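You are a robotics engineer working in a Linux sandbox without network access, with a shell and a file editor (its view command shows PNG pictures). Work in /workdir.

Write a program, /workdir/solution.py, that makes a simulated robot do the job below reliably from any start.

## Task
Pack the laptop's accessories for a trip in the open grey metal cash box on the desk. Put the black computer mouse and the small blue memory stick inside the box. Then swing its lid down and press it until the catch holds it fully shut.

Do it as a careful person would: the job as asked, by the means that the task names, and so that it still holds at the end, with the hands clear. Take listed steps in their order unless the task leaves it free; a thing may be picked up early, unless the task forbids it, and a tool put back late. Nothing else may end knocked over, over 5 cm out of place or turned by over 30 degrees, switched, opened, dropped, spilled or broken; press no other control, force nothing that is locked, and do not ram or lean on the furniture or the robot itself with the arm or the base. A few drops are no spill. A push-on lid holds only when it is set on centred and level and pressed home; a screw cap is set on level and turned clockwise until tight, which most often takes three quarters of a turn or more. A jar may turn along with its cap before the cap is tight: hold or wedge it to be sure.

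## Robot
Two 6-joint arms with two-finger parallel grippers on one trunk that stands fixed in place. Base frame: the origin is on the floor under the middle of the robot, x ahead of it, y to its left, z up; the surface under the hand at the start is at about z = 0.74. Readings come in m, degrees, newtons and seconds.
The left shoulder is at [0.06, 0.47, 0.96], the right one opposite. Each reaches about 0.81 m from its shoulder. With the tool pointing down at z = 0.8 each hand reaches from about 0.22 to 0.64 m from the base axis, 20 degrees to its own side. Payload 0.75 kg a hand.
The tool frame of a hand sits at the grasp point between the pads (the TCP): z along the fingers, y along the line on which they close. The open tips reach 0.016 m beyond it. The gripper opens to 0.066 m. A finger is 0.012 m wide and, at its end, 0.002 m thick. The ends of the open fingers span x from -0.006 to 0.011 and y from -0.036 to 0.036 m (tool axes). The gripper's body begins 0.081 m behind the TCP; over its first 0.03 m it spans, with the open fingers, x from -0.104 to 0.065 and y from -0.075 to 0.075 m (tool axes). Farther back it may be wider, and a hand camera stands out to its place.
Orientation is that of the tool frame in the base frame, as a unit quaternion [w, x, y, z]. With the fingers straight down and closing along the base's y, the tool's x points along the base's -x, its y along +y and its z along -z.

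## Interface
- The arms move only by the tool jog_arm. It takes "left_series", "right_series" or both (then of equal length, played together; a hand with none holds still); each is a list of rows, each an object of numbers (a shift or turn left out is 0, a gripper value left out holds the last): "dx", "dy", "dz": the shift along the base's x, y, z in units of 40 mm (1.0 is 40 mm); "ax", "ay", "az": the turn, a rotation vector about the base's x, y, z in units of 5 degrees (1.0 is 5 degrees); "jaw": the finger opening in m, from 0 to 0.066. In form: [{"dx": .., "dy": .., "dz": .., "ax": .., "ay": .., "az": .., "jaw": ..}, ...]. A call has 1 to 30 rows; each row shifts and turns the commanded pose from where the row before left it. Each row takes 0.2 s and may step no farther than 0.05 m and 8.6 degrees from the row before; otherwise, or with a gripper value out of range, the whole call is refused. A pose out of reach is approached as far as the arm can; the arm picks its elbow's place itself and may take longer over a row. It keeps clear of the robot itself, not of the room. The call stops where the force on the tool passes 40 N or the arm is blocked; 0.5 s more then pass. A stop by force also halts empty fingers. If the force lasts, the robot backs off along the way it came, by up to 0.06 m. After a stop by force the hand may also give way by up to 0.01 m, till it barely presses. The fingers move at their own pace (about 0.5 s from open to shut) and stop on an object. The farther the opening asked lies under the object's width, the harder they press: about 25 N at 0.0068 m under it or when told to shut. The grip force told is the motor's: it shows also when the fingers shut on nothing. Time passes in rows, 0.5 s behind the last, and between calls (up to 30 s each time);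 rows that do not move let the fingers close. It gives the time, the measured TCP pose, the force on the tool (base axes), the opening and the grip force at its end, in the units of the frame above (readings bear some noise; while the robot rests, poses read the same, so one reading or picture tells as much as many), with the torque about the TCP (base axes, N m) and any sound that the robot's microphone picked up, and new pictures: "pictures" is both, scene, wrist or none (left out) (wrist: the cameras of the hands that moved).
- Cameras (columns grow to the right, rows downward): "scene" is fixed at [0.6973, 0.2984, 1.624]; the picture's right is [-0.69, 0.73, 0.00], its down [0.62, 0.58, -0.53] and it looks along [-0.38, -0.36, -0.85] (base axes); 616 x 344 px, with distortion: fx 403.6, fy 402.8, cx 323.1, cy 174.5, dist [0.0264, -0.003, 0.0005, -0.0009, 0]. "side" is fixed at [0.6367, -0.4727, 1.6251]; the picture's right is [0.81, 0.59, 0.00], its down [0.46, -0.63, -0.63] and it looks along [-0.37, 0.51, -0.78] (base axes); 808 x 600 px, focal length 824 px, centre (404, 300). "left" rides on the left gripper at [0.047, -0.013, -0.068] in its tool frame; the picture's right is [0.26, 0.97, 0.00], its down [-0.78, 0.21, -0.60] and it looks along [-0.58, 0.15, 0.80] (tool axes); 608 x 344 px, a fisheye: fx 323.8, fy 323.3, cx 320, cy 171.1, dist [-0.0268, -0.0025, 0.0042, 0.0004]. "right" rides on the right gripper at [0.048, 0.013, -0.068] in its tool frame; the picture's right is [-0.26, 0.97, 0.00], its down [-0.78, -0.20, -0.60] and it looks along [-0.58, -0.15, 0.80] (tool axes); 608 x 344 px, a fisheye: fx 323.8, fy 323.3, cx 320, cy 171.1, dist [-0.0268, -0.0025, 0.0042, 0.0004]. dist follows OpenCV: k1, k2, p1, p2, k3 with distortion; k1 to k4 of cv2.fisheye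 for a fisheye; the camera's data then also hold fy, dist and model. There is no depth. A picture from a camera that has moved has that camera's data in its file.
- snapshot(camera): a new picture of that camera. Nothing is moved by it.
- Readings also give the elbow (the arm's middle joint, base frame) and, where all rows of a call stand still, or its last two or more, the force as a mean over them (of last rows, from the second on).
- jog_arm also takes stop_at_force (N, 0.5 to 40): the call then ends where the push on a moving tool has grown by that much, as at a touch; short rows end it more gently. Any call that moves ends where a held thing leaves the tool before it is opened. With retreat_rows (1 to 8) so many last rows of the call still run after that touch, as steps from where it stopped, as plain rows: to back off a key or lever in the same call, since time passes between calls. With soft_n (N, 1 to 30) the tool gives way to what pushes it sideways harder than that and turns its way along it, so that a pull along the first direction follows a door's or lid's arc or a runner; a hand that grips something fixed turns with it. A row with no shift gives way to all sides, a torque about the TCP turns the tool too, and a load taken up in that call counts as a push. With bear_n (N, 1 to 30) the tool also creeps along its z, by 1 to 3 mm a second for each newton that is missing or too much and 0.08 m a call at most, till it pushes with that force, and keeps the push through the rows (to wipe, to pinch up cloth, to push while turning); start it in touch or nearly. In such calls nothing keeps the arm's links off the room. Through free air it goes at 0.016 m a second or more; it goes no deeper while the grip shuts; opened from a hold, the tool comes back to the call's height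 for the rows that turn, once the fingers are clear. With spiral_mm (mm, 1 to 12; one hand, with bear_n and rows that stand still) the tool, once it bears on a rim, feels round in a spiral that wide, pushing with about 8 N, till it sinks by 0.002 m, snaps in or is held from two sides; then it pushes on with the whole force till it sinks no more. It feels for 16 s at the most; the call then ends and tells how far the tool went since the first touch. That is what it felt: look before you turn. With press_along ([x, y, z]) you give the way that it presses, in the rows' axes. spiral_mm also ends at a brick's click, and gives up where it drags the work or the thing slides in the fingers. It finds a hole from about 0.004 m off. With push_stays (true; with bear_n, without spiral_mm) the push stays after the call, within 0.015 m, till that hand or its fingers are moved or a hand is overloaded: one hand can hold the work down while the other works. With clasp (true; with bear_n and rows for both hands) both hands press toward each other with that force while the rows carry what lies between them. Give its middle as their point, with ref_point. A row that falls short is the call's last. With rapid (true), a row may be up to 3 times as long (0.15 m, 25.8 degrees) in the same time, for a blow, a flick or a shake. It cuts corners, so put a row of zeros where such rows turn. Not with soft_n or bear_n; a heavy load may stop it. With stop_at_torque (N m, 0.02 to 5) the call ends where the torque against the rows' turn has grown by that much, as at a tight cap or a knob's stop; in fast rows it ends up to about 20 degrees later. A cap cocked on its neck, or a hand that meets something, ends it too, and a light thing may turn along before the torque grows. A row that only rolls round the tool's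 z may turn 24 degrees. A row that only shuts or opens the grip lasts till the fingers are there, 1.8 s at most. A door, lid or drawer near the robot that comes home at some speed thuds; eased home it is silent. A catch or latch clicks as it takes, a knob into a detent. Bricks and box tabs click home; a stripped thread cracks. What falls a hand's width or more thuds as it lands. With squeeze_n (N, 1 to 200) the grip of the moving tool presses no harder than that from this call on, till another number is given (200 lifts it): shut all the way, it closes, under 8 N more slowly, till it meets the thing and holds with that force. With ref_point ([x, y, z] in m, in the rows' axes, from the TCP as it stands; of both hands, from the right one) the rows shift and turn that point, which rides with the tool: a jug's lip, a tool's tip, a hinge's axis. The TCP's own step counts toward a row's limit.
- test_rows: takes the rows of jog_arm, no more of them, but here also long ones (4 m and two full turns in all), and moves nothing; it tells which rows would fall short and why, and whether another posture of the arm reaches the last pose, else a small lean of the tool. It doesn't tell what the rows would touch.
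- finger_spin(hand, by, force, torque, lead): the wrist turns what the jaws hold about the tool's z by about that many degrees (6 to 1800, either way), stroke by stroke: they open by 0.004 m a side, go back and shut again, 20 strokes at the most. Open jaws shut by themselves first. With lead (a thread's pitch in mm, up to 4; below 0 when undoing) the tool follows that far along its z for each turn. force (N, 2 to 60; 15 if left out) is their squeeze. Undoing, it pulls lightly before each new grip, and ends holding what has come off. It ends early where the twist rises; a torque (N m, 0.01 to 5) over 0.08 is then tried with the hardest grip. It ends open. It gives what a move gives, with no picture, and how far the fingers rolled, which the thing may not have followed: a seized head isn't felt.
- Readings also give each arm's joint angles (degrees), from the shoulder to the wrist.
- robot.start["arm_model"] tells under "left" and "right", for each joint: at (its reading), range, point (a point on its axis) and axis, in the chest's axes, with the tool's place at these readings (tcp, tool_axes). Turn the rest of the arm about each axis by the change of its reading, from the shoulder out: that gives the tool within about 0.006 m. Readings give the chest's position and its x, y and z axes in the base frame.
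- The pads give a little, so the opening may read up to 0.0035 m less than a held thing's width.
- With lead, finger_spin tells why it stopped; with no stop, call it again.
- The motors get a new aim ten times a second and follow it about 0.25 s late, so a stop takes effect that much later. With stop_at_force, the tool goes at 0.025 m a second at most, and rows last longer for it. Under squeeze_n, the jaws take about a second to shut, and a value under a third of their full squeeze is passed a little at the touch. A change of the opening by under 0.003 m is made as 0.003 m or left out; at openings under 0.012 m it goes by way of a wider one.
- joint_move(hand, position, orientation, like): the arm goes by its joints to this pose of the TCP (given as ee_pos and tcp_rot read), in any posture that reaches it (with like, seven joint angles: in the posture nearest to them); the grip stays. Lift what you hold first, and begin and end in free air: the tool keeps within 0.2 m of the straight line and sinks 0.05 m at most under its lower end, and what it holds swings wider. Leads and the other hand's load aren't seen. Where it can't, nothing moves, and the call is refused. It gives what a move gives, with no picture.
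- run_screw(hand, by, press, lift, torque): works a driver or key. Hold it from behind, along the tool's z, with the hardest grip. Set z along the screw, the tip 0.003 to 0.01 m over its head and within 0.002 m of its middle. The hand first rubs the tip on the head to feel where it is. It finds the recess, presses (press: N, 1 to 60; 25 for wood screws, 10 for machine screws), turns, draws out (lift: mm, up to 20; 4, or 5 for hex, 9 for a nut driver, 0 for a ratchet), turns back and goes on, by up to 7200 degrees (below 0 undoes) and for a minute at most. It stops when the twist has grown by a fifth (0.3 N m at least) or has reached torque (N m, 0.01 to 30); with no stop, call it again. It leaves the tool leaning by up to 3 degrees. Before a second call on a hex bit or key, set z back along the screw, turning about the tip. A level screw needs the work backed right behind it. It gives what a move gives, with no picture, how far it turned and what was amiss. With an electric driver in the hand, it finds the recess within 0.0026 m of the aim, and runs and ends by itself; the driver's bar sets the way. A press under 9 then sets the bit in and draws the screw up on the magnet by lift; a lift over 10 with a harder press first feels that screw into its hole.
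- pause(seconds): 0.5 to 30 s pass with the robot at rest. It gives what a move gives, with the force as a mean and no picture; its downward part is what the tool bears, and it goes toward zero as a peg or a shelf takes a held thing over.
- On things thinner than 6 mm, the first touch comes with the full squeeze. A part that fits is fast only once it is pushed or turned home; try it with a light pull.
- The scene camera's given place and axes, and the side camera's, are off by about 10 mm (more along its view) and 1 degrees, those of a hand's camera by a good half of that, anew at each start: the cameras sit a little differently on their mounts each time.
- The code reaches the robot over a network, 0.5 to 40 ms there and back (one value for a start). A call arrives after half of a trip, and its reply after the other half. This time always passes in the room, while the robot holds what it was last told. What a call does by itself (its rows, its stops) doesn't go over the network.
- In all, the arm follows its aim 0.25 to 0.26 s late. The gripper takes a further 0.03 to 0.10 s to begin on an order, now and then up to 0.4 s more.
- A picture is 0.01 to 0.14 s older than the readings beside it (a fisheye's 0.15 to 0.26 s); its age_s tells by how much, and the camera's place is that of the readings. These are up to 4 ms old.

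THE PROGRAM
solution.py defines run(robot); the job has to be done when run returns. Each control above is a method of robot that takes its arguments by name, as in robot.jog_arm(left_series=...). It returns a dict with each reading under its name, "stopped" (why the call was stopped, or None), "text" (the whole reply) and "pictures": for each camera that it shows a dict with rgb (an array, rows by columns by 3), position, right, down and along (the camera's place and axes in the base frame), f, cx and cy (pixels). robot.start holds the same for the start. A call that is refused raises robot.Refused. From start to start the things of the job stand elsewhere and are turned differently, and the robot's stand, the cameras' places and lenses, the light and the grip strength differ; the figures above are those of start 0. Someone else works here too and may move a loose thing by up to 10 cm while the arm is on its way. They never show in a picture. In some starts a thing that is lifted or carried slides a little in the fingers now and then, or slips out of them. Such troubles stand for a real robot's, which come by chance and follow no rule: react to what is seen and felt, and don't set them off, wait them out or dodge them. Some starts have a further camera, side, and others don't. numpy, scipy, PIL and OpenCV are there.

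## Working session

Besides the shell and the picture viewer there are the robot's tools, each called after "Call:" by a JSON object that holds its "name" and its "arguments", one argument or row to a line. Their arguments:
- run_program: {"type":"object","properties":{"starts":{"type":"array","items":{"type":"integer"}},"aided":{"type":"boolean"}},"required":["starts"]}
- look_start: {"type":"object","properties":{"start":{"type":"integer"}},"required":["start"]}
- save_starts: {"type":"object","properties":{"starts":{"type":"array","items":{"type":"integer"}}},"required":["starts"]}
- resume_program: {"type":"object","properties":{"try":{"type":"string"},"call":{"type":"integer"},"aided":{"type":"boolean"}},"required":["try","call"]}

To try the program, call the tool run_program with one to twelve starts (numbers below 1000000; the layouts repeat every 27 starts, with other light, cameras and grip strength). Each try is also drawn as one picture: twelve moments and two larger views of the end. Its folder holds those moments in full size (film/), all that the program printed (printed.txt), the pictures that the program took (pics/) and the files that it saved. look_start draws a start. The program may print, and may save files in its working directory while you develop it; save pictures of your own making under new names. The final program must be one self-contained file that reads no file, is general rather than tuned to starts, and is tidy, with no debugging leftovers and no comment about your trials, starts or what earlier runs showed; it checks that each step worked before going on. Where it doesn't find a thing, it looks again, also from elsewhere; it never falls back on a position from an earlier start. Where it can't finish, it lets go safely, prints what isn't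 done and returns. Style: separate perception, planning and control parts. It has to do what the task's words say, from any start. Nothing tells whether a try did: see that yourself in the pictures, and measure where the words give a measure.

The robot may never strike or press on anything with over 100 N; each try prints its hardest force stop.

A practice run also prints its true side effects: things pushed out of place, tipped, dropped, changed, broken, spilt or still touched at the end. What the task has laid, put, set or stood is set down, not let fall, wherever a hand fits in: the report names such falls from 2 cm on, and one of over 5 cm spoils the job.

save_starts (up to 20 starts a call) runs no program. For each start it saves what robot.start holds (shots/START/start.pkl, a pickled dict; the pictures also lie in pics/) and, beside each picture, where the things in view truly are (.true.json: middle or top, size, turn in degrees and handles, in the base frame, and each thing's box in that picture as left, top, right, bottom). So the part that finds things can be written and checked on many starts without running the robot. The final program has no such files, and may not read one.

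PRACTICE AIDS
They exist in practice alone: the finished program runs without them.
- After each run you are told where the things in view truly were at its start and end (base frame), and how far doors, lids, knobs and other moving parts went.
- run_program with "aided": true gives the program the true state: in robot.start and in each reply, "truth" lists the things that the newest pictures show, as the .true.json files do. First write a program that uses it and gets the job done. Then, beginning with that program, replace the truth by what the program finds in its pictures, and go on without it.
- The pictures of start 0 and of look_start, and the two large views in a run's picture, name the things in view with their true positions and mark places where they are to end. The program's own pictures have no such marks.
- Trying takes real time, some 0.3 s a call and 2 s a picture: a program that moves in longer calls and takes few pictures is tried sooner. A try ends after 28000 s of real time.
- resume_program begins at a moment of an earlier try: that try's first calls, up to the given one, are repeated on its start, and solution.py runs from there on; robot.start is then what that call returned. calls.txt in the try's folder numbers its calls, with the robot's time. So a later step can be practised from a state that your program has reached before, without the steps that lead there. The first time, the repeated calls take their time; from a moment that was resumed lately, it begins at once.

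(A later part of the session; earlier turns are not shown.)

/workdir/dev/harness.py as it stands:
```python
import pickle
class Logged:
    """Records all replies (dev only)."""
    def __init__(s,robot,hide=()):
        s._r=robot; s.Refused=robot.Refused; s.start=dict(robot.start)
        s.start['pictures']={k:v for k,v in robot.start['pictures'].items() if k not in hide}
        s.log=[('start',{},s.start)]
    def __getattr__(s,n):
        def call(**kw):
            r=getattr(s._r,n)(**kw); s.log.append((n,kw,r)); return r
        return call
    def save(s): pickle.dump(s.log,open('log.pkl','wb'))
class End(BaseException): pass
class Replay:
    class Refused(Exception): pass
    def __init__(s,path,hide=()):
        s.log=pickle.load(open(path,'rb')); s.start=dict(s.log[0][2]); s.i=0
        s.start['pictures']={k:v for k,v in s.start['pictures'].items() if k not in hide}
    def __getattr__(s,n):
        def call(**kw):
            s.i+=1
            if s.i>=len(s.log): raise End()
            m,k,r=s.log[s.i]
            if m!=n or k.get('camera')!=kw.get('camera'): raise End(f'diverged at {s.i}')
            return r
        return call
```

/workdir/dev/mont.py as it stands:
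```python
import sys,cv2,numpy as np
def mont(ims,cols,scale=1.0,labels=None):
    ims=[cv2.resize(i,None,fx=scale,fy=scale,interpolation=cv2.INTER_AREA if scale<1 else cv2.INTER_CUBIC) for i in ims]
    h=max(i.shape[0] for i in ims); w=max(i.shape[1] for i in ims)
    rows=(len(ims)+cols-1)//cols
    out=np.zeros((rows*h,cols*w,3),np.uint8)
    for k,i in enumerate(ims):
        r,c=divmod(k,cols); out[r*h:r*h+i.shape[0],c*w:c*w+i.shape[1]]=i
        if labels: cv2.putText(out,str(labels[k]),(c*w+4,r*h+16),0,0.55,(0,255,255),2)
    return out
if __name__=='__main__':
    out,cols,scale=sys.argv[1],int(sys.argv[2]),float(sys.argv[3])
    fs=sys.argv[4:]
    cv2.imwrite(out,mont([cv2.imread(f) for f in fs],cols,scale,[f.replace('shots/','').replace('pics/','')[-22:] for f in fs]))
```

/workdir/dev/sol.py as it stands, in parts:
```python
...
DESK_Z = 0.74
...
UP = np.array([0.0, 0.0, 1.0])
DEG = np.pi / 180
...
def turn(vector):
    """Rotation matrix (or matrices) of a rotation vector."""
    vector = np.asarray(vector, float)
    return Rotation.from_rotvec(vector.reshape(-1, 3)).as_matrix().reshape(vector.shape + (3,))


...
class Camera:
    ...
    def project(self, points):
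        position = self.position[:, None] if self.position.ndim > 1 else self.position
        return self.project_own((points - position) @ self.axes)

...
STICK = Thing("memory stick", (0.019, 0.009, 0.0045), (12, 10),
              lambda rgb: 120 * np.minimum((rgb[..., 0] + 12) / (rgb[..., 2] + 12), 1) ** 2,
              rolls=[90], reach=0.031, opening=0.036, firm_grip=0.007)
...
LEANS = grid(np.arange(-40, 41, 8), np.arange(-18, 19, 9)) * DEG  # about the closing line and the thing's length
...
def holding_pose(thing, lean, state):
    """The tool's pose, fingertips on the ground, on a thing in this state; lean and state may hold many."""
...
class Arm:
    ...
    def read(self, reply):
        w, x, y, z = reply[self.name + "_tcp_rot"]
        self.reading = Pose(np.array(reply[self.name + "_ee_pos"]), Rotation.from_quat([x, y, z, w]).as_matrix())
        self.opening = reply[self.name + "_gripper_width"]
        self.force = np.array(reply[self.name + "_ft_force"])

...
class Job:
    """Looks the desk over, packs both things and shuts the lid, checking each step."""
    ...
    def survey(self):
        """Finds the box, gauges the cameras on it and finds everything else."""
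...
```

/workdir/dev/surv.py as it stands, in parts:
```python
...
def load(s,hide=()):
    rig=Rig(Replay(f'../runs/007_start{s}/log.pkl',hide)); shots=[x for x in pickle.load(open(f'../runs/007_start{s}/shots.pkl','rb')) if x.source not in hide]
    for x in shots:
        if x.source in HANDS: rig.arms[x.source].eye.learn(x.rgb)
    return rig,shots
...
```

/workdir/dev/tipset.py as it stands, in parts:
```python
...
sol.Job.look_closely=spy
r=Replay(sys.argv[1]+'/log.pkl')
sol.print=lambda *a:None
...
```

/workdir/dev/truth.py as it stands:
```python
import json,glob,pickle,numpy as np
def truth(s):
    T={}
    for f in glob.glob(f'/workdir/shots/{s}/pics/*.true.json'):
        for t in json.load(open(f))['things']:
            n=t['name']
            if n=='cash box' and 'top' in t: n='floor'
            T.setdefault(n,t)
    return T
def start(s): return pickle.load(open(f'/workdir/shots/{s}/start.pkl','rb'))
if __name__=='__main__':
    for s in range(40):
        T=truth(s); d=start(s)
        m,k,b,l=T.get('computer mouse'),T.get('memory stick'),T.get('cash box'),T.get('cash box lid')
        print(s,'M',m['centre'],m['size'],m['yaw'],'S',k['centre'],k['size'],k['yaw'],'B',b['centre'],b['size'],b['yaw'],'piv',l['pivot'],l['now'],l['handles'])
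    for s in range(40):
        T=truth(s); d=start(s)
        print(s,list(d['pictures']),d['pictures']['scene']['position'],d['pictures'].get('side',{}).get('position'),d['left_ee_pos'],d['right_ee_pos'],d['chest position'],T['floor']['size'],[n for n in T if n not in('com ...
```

View /workdir/pics/log.png

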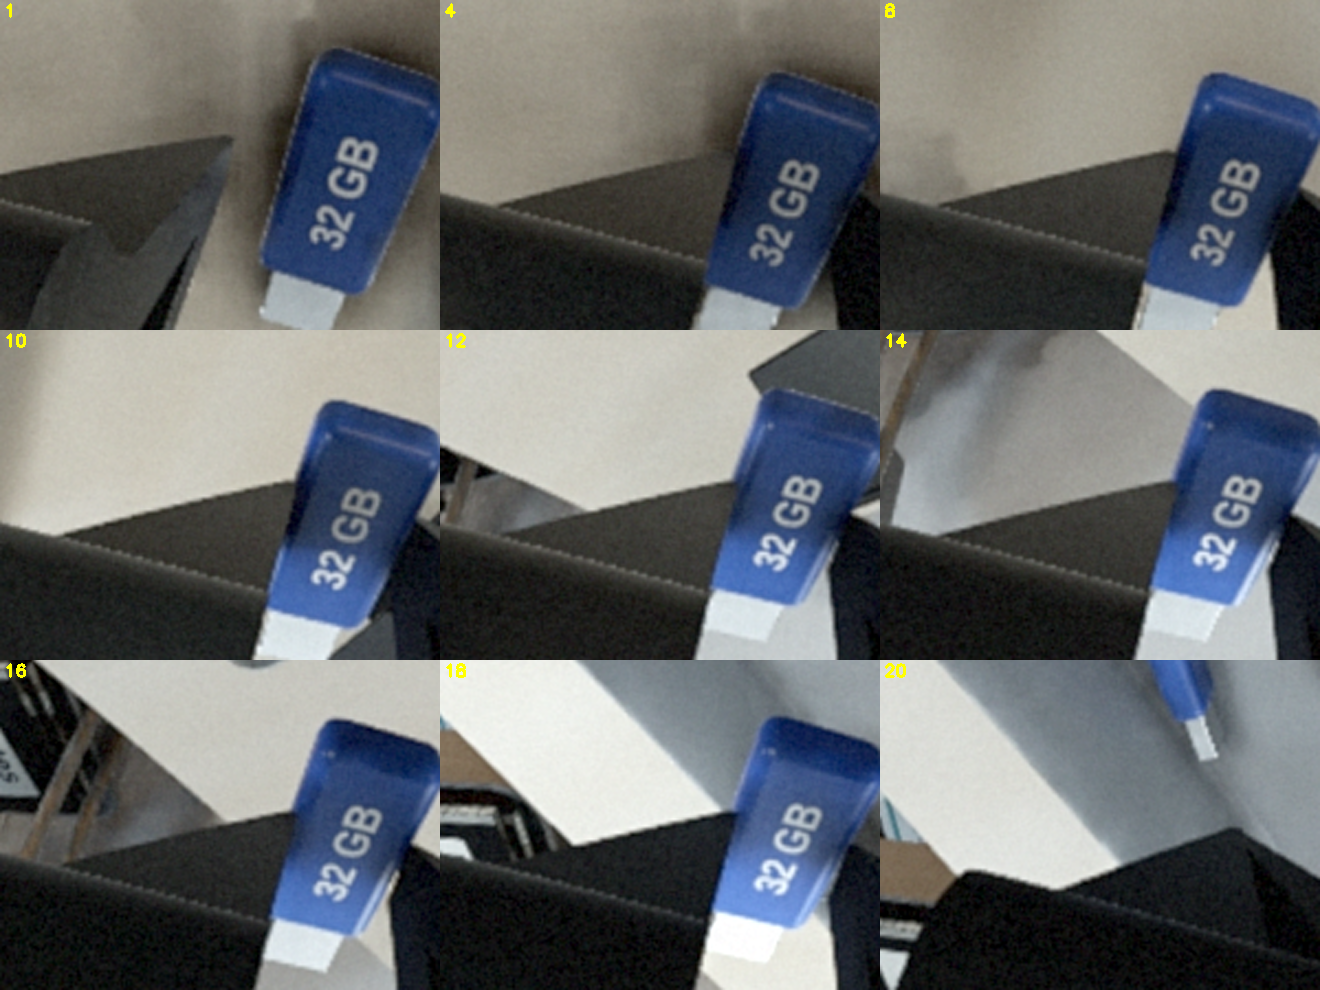

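```bash
cd /workdir
cd dev; cat > inhand.py <<'E'
import sys,sol,pickle,numpy as np
from harness import *
from sol import *
from scipy.optimize import least_squares
np.set_printoptions(suppress=True,linewidth=200,precision=1)
r=Replay('../runs/023_start211/log.pkl'); job=Job(r); job.survey()
eye=job.rig.arms['left'].eye; cam=eye.mount
log=pickle.load(open('../runs/024_start211/log.pkl','rb'))
lean=[i for i,l in enumerate(LEANS) if np.allclose(l/DEG,[-16,9])][0]
hold=holding_pose(STICK,lean,np.zeros(4))
S=STICK.surface; R0=hold.R.T; p0=(DESK_Z*UP-hold.p)@hold.R
print('planned middle in tool',(p0+R0@[0,0,.0045])*1e3)
for i,(n,k,rep) in enumerate(log[:19]):
    if n!='snapshot': continue
    rgb=cv2.GaussianBlur(rep['pictures']['left']['rgb'].astype(np.float32),(0,0),.8)
    m=((rgb[...,2]+8)/(rgb[...,0]+8)>1.7)&(rgb[...,2]>40)
    nl,lab,st,_=cv2.connectedComponentsWithStats(m.astype(np.uint8)); j=1+np.argmax(st[1:,4])
    h=cv2.convexHull(np.argwhere(lab==j)[:,::-1].astype(np.float32))[:,0]
    dirs=np.c_[np.cos(np.arange(36)*10*DEG),np.sin(np.arange(36)*10*DEG)]
    sup=(h@dirs.T).max(0)
    def res(x):
        P=(S-[0,0,.0045])@(R0@turn(x[3:]*DEG)).T+p0+R0@[0,0,.0045]+x[:3]*1e-3
        return np.r_[(cam.project(P)@dirs.T).max(0)-sup,x[:3]/20,x[3:]/8]
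    f=least_squares(res,np.zeros(6),diff_step=None,x_scale=1,loss='soft_l1')
    print(i,'middle',(p0+R0@[0,0,.0045])*1e3+f.x[:3],'turn',f.x[3:],'rms %.2f'%np.sqrt(np.mean(f.fun**2)),'centroid',h.mean(0))
E
python inhand.py
```

```text
planned middle in tool [ 2.6  0.1 15.6]
1 middle [ 2.8  0.1 19.1] turn [-3.   3.1 -0.8] rms 0.59 centroid [349.8  95.7]
4 middle [-1.5  1.8 22.8] turn [-6.3 -1.2 -2.8] rms 0.65 centroid [350.8 105. ]
8 middle [-0.8  1.7 22.5] turn [-6.3 -1.9 -2.5] rms 0.39 centroid [351.1 100.4]
10 middle [-0.7  1.8 23.9] turn [-9.7 -0.7 -2.4] rms 0.50 centroid [351.5  95.4]
12 middle [ 1.2  1.5 26.5] turn [-9.8  4.3 -3.4] rms 0.75 centroid [354.4  92.4]
14 middle [ 0.8  1.5 27.4] turn [-10.3   4.1  -3.7] rms 0.76 centroid [352.8  95. ]
16 middle [ 0.9  1.5 27.2] turn [-11.7   3.4  -3.8] rms 0.82 centroid [355.7  86.4]
18 middle [ 2.5  1.  25. ] turn [-10.7   8.5  -3.1] rms 0.83 centroid [354.6  83.3]
```

```bash
cd /workdir; grep "feel left" runs/023_start211/dbg.txt | awk -F'[][]' '$2>=193 && $2<=205' | cut -c1-150; cat > solution.py <<'E'
import sys,pickle,numpy as np
sys.path.insert(0,'/workdir/dev')
from harness import Logged
def run(robot):
    old=pickle.load(open('/workdir/runs/023_start211/log.pkl','rb'))
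    robot=Logged(robot)
    def show(r): print(r['left_gripper_width'],r['stopped'],r['left_ee_pos'],r['left_ft_force'])
    robot.snapshot(camera='left')
    for i in (207,):
        show(robot.jog_arm(**old[i][1]))
    robot.snapshot(camera='left')
    for i in (206,208,209,210):
        show(robot.jog_arm(**old[i][1]))
    robot.snapshot(camera='left')
    rows=old[211][1]['left_series']
    for a in range(0,30,5):
        r=robot.jog_arm(left_series=rows[a:a+5]); show(r)
        robot.snapshot(camera='left')
        if r['stopped']: break
    robot.save()
E
cd dev; python - <<'E'
s=open('inhand.py').read()
s=s.replace("r=Replay('../runs/023_start211/log.pkl'); job=Job(r); job.survey()\neye=job.rig.arms['left'].eye; cam=eye.mount","""import os
if not os.path.exists('/tmp/eye211.pkl'):
    r=Replay('../runs/023_start211/log.pkl'); job=Job(r); job.survey(); pickle.dump(job.rig.arms['left'].eye,open('/tmp/eye211.pkl','wb'))
eye=pickle.load(open('/tmp/eye211.pkl','rb')); cam=eye.mount""").replace("'../runs/024_start211/log.pkl'","sys.argv[1]+'/log.pkl'").replace("log[:19]","log")
open('inhand.py','w').write(s)
E
```

```text
[198]    feel left 36.0 step 9.0 moved -0.0 trail 18.3 side [-4.1  1.2  0.1] F [-4.1, 3.2, 4.8]
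[199]    feel left 36.0 step 9.0 moved 8.5 trail 18.8 side [-2.3  0.5  0.1] F [-0.4, 0.4, 6.1]
[200]    feel left 27.5 step 9.0 moved 7.7 trail 20.1 side [-1.8  1.9 -0.4] F [4.5, -2.7, 5.2]
[201]    feel left 19.9 step 9.0 moved 10.0 trail 19.1 side [ 0.3  0.5 -0.2] F [4.0, -1.3, 4.5]
[202]    feel left 9.8 step 3.0 moved 3.1 trail 19.0 side [ 0.7 -0.5  0.1] F [-0.5, 0.4, 5.8]
[203]    feel left 6.8 step 3.0 moved 1.6 trail 20.4 side [ 0.9 -1.1  0.2] F [-7.1, 6.7, 9.1]
[204]    feel left 5.1 step 3.0 moved 0.1 trail 23.3 side [ 0.7 -1.   0.2] F [-14.8, 12.8, 12.7]
[205]    feel left 5.0 step 3.0 moved 0.1 trail 26.1 side [-1.1  0.   0.1] F [-21.7, 19.0, 15.2]
```

Call:
{"name": "resume_program", "arguments": {
  "try": "023_start211",
  "call": 205
}}

```text
start 211: the program ran to its end; ended at 260 s after 20 calls; force stops 0; side effects: backup stick is still touched; picture: runs/025_start211/film.png
truly, at the start (base frame, m): computer mouse middle [0.559, 0.126, 0.757], turned 158.0 degrees; cash box top [0.321, -0.072, 0.744], turned 4.0 degrees; memory stick middle [0.403, 0.128, 0.744], turned 113.0 degrees; cash box lid middle [0.312, 0.057, 0.874], turned to 105.0 degrees (shut 0.0, open 105.0); cash box middle [0.321, -0.072, 0.766], turned 4.0 degrees; laptop enter key middle [0.457, 0.242, 0.757], slid to -0.0 (shut 0.0, open 0.001); laptop period key middle [0.434, 0.288, 0.757], slid to -0.0 (shut 0.0, open 0.001); laptop semicolon key middle [0.457, 0.277, 0.757], slid to -0.0 (shut 0.0, open 0.001); laptop comma key middle [0.434, 0.311, 0.757], slid to -0.0 (shut 0.0, open 0.001); laptop delete key middle [0.502, 0.238, 0.757], slid to -0.0 (shut 0.0, open 0.001); laptop l key middle [0.457, 0.299, 0.757], slid to -0.0 (shut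 0.0, open 0.001); laptop p key middle [0.479, 0.277, 0.757], slid to -0.0 (shut 0.0, open 0.001); laptop m key middle [0.434, 0.333, 0.757], slid to -0.0 (shut 0.0, open 0.001); laptop o key middle [0.479, 0.299, 0.757], slid to -0.0 (shut 0.0, open 0.001); laptop k key middle [0.457, 0.322, 0.757], slid to -0.0 (shut 0.0, open 0.001); laptop zero key middle [0.502, 0.277, 0.757], slid to -0.0 (shut 0.0, open 0.001)
truly, at the end (base frame, m): computer mouse middle [0.273, -0.075, 0.761], turned 171.0 degrees; cash box top [0.321, -0.072, 0.744], turned 4.0 degrees; memory stick middle [0.264, -0.12, 0.824], turned 136.0 degrees; cash box lid middle [0.312, 0.057, 0.874], turned to 105.0 degrees (shut 0.0, open 105.0); cash box middle [0.321, -0.072, 0.766], turned 4.0 degrees; phone stand middle [0.649, -0.025, 0.783], turned -90.0 degrees; laptop enter key middle [0.457, 0.242, 0.757], slid to -0.0 (shut 0.0, open 0.001); laptop delete key middle [0.502, 0.238, 0.757], slid to -0.0 (shut 0.0, open 0.001); laptop power button middle [0.532, 0.22, 0.757], slid to -0.0 (shut 0.0, open 0.001); tied cable hank middle [0.486, -0.726, 0.778], turned -29.0 degrees; laptop semicolon key middle [0.457, 0.277, 0.757], slid to -0.0 (shut 0.0, open 0.001); laptop period key middle [0.434, 0.288, 0.757], slid to -0.0 (shut 0.0, open 0.001); tied cable hank middle [0.42, -0.835, 0.763], turned -30.0 degrees
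truly, parts that move: cash box lid turns from 0 (shut) to 105 (open) degrees: 105 at the start, 105 to 105 on the way, 105 at the end; laptop enter key slides from 0 (shut) to 1 (open) mm: -0 at the start, -0 to -0 on the way, -0 at the end; laptop period key slides from 0 (shut) to 1 (open) mm: -0 at the start, -0 to -0 on the way, -0 at the end; laptop semicolon key slides from 0 (shut) to 1 (open) mm: -0 at the start, -0 to -0 on the way, -0 at the end; laptop comma key slides from 0 (shut) to 1 (open) mm: -0 at the start, -0 to -0 on the way, -0 at the end; laptop delete key slides from 0 (shut) to 1 (open) mm: -0 at the start, -0 to -0 on the way, -0 at the end; laptop l key slides from 0 (shut) to 1 (open) mm: -0 at the start, -0 to -0 on the way, -0 at the end; laptop p key slides from 0 (shut) to 1 (open) mm: -0 at the start, -0 to -0 on the way, -0 at the end
0.0171 None [0.4733, 0.1202, 0.7635] [-13.3, 12.7, 12.2]
0.0171 None [0.4679, 0.1243, 0.7641] [16.5, -11.9, -6.8]
0.0171 None [0.4652, 0.1282, 0.769] [3.8, -2.9, -9.5]
0.0171 None [0.4684, 0.1262, 0.7765] [-2.3, 1.4, -9.8]
0.0168 None [0.4804, 0.1252, 0.8319] [-2.9, 0.4, -9.6]
0.0168 None [0.541, 0.0879, 0.8724] [-20.6, 14.0, 0.7]
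0.0168 None [0.5627, 0.0111, 0.9001] [-23.2, 19.2, -0.5]
0.0168 None [0.5247, -0.0643, 0.9199] [-19.1, 21.9, -3.2]
0.0168 None [0.4387, -0.0869, 0.878] [19.7, -27.9, -3.3]
0.0168 None [0.3515, -0.1035, 0.8587] [14.6, -28.0, -3.8]
0.0168 None [0.2669, -0.1096, 0.8419] [11.1, -28.2, -5.9]
```

```bash
cd /workdir/dev; python inhand.py ../runs/025_start211
```

```text
planned middle in tool [ 2.6  0.1 15.6]
1 middle [ 2.8  0.2 19.4] turn [-2.6  2.9 -0.6] rms 0.67 centroid [352.6  99.3]
3 middle [ 2.7  1.3 18.8] turn [-6.8 -1.  -2.3] rms 0.34 centroid [354.7  94.4]
8 middle [ 3.1  1.5 20.3] turn [-10.4  -1.1  -3.1] rms 0.48 centroid [354.2  89.2]
10 middle [ 3.3  1.4 19.2] turn [-9.5 -0.8 -2.4] rms 0.49 centroid [357.   96.6]
12 middle [ 3.8  1.1 18.2] turn [-10.8   0.8  -2.8] rms 0.64 centroid [357.3  95.8]
14 middle [ 3.   1.4 20.5] turn [-11.2  -1.7  -4. ] rms 0.62 centroid [352.8  89.6]
16 middle [ 3.2  1.2 20. ] turn [-11.   -1.9  -4. ] rms 0.72 centroid [358.8  85.3]
18 middle [ 4.3  0.6 17.6] turn [-10.8   0.9  -3.5] rms 0.71 centroid [361.1  81.7]
20 middle [ 4.   0.8 17.7] turn [-7.2  0.6 -3.1] rms 0.72 centroid [358.2  88.4]
```

```bash
cd /workdir; cd dev; cat t11.py; python t7.py > /tmp/t7_before.txt; cat /tmp/t7_before.txt | cut -c1-190
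```

```text
from t7 import *
from mont import mont
import pickle
px=lambda p:np.int32(np.round(np.c_[(p[:,0]-.1)*380,(.42-p[:,1])*380]))
def one(s):
    d=tdesk(s); im=np.full((300,250,3),255,np.uint8); line=''
    for sh,sp in[(OPEN_BOX,d.box),*d.bystanders.items()]: cv2.polylines(im,[px(placed(sh.footprint,sp)[[0,1,3,2]])],True,(0,0,0))
    cv2.polylines(im,[px(placed(box_lid(LID_OPEN)(np.array([-.124,.124]),.168,.02),d.box))],True,(0,0,255),2)
    for th,col in((MOUSE,(0,140,0)),(STICK,(255,0,0))):
        for k in range(4):
            P=MovePlanner(M,d,th,[]); g=P.best_move([])
            if not g: line+=' NONE'; break
            if not g.slides:
                m=M[g.hand]; ends=[m.joints(way_up(holding_pose(th,g.lean,e))[-1]) for e in(g.start,g.end)]
                p=m.pose(P._carrying_path(g) if hasattr(P,'_carrying_path') else plan_path(Room(m,loaded_spheres(th,g.lean),P.obstacles),*ends,True)).p
                cv2.polylines(im,[px(p)],False,col,1); cv2.circle(im,px(p)[0].tolist(),3,col,-1)
                cv2.putText(im,'%d'%((p[:,2].max()-DESK_Z-.016)*1e3),px(p)[15].tolist(),0,.4,col)
                line+=' %s%s h%d L%d'%(th.name[0],g.hand[0],(p[:,2].max()-DESK_Z-.016)*1e3,np.linalg.norm(np.diff(p,axis=0),axis=1).sum()*1e3)
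            else: line+=' slide'
            d.things[th]=g.end
            if d.is_packed(th): break
    return im,line
if __name__=='__main__':
    from multiprocessing import Pool
    with Pool(2) as p: R=p.map(one,range(27))
    for s,r in enumerate(R): print(s,r[1])
    cv2.imwrite('../pics/log.png',mont([r[0] for r in R],7,.8,[str(s) for s in range(27)]))
0  | mouse l(-16,0) 1.7/0.3 h0.2 r(-32,0) 1.3/0.4 h1.0 | stick r(-8,0) 2.4/0.1 h1.1 | l 24 sl9 | r 0 sl36 6s
1  | mouse l(24,0) 0.1/0.5 h0.4 | stick l(16,0) 0.1/0.9 h0.2 | r 24 sl19 | l 12 sl12 3s
2  | mouse l(32,0) 0.9/1.0 h0.3 | stick l(8,0) 0.0/0.0 h0.1 r(-24,9) 0.4/0.9 h0.3 | r 24 sl17 | r 12 sl6 5s
3  | mouse l(16,0) 0.1/0.2 h0.3 | stick l(24,9) 0.1/0.7 h0.3 | r 24 sl17 | r 0 sl17 5s
4  | mouse r(-24,0) 0.9/0.3 h0.3 | stick r(16,0) 0.2/0.1 h0.3 | r 36 sl20 | r 0 sl26 4s
5  | mouse l(-8,0) 1.0/0.2 h0.7 l(16,0) 0.0/0.6 h0.5 | stick l(16,0) 0.2/0.0 h0.1 r(-16,0) 0.3/0.1 h0.4 | l 24 sl5 | r 0 sl36 10s
6  | mouse SLIDE l(24,9) [-58. -35.   3.] l(16,0) 0.1/0.7 h0.3 | stick r(-24,0) 0.4/0.2 h0.4 | r 24 sl10 | r 0 sl18 4s
7  | mouse l(-16,0) 0.2/0.0 h0.1 r(-16,0) 0.3/0.1 h0.3 | stick l(16,9) 0.0/0.8 h0.3 | r 24 sl20 | r 0 sl12 6s
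8  | mouse l(24,0) 3.0/1.8 h0.3 | stick l(-8,0) 0.5/0.1 h0.2 r(-32,9) 1.6/0.3 h1.9 | r 24 sl19 | r 0 sl14 16s
9  | mouse l(16,0) 0.6/0.6 h0.3 | stick l(32,9) 0.1/0.7 h0.3 | r 24 sl10 | l 12 sl14 4s
10  | mouse SLIDE l(-16,18) [-31.   9. -33.] l(24,0) 1.7/1.8 h0.9 | stick r(16,9) 1.1/0.1 h0.5 | l 36 sl8 | r 0 sl33 4s
11  | mouse l(24,0) 0.1/0.3 h0.2 | stick l(16,-9) 0.2/0.1 h0.2 r(8,0) 0.1/0.1 h0.3 | r 24 sl9 | r 0 sl32 8s
12  | mouse r(-32,0) 0.6/0.4 h0.3 | stick r(16,9) 0.3/0.1 h0.3 | r 24 sl10 | r 0 sl16 5s
13  | mouse l(16,0) 0.1/0.3 h0.3 | stick l(8,0) 0.0/0.5 h0.2 | r 24 sl19 | l 0 sl12 4s
14  | mouse r(32,0) 1.2/0.4 h0.4 | stick l(8,0) 0.0/0.0 h0.1 r(-16,0) 0.0/0.1 h0.2 | r 36 sl6 | r 0 sl17 6s
15  | mouse l(8,0) 0.1/0.0 h0.1 r(-8,0) 0.2/0.1 h0.3 | stick r(-8,9) 1.1/0.0 h0.4 | r 24 sl9 | r 0 sl18 5s
16  | mouse l(-8,0) 0.0/0.4 h0.2 | stick l(8,-9) 0.0/0.3 h0.3 | r 24 sl13 | r 0 sl21 5s
17  | mouse l(0,0) 0.0/0.1 h0.1 r(-16,0) 0.2/0.2 h0.3 | stick r(0,-9) 2.8/0.1 h0.4 | r 24 sl7 | r 12 sl14 5s
18  | mouse l(16,0) 0.0/0.4 h0.3 | stick l(24,-9) 0.0/1.8 h0.4 | r 24 sl9 | r 0 sl33 5s
19  | mouse l(24,0) 0.0/0.5 h0.3 | stick l(32,9) 0.0/0.7 h0.3 | r 24 sl18 | r 0 sl12 4s
20  | mouse l(-16,0) 0.3/0.6 h0.3 | stick r(8,0) 0.2/0.1 h0.3 | r 48 sl10 | r 0 sl24 3s
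21  | mouse l(-8,0) 0.0/0.0 h0.1 r(-8,0) 0.1/0.1 h0.2 | stick r(0,-9) 0.2/0.1 h0.3 | r 24 sl26 | r 0 sl27 5s
22  | mouse SLIDE l(-8,-9) [-14. -21. -18.] l(-8,0) 1.2/2.2 h1.0 | stick l(32,-9) 0.6/2.0 h0.2 r(24,-9) 1.3/0.2 h0.3 | l 24 sl10 | r 0 sl33 6s
23  | mouse l(8,0) 0.3/0.0 h0.1 r(0,0) 0.1/0.1 h0.3 | stick r(-16,9) 0.4/0.1 h0.4 | r 24 sl23 | r 0 sl14 6s
24  | mouse l(8,0) 0.1/0.0 h0.1 r(-8,0) 0.0/0.1 h0.3 | stick r(-8,-9) 0.2/0.1 h0.3 | r 48 sl2 | r 0 sl35 5s
25  | mouse l(16,0) 0.0/0.5 h0.3 | stick l(16,0) 0.5/0.0 h0.1 r(32,-9) 0.9/0.3 h0.3 | r 48 sl7 | r 0 sl24 6s
26  | mouse l(8,0) 0.3/0.2 h0.4 | stick l(16,0) 0.0/0.3 h0.2 | r 24 sl16 | l 0 sl15 3s
```

```bash
cd /workdir && wc -l dev/parts/*.py
```

```text
   20 dev/parts/00_head.py
  249 dev/parts/10_geom.py
  171 dev/parts/15_models.py
  203 dev/parts/20_views.py
  127 dev/parts/22_shapes.py
  109 dev/parts/24_things.py
   83 dev/parts/30_desk.py
  335 dev/parts/40_plan.py
  214 dev/parts/50_control.py
  462 dev/parts/60_job.py
 1973 total
```

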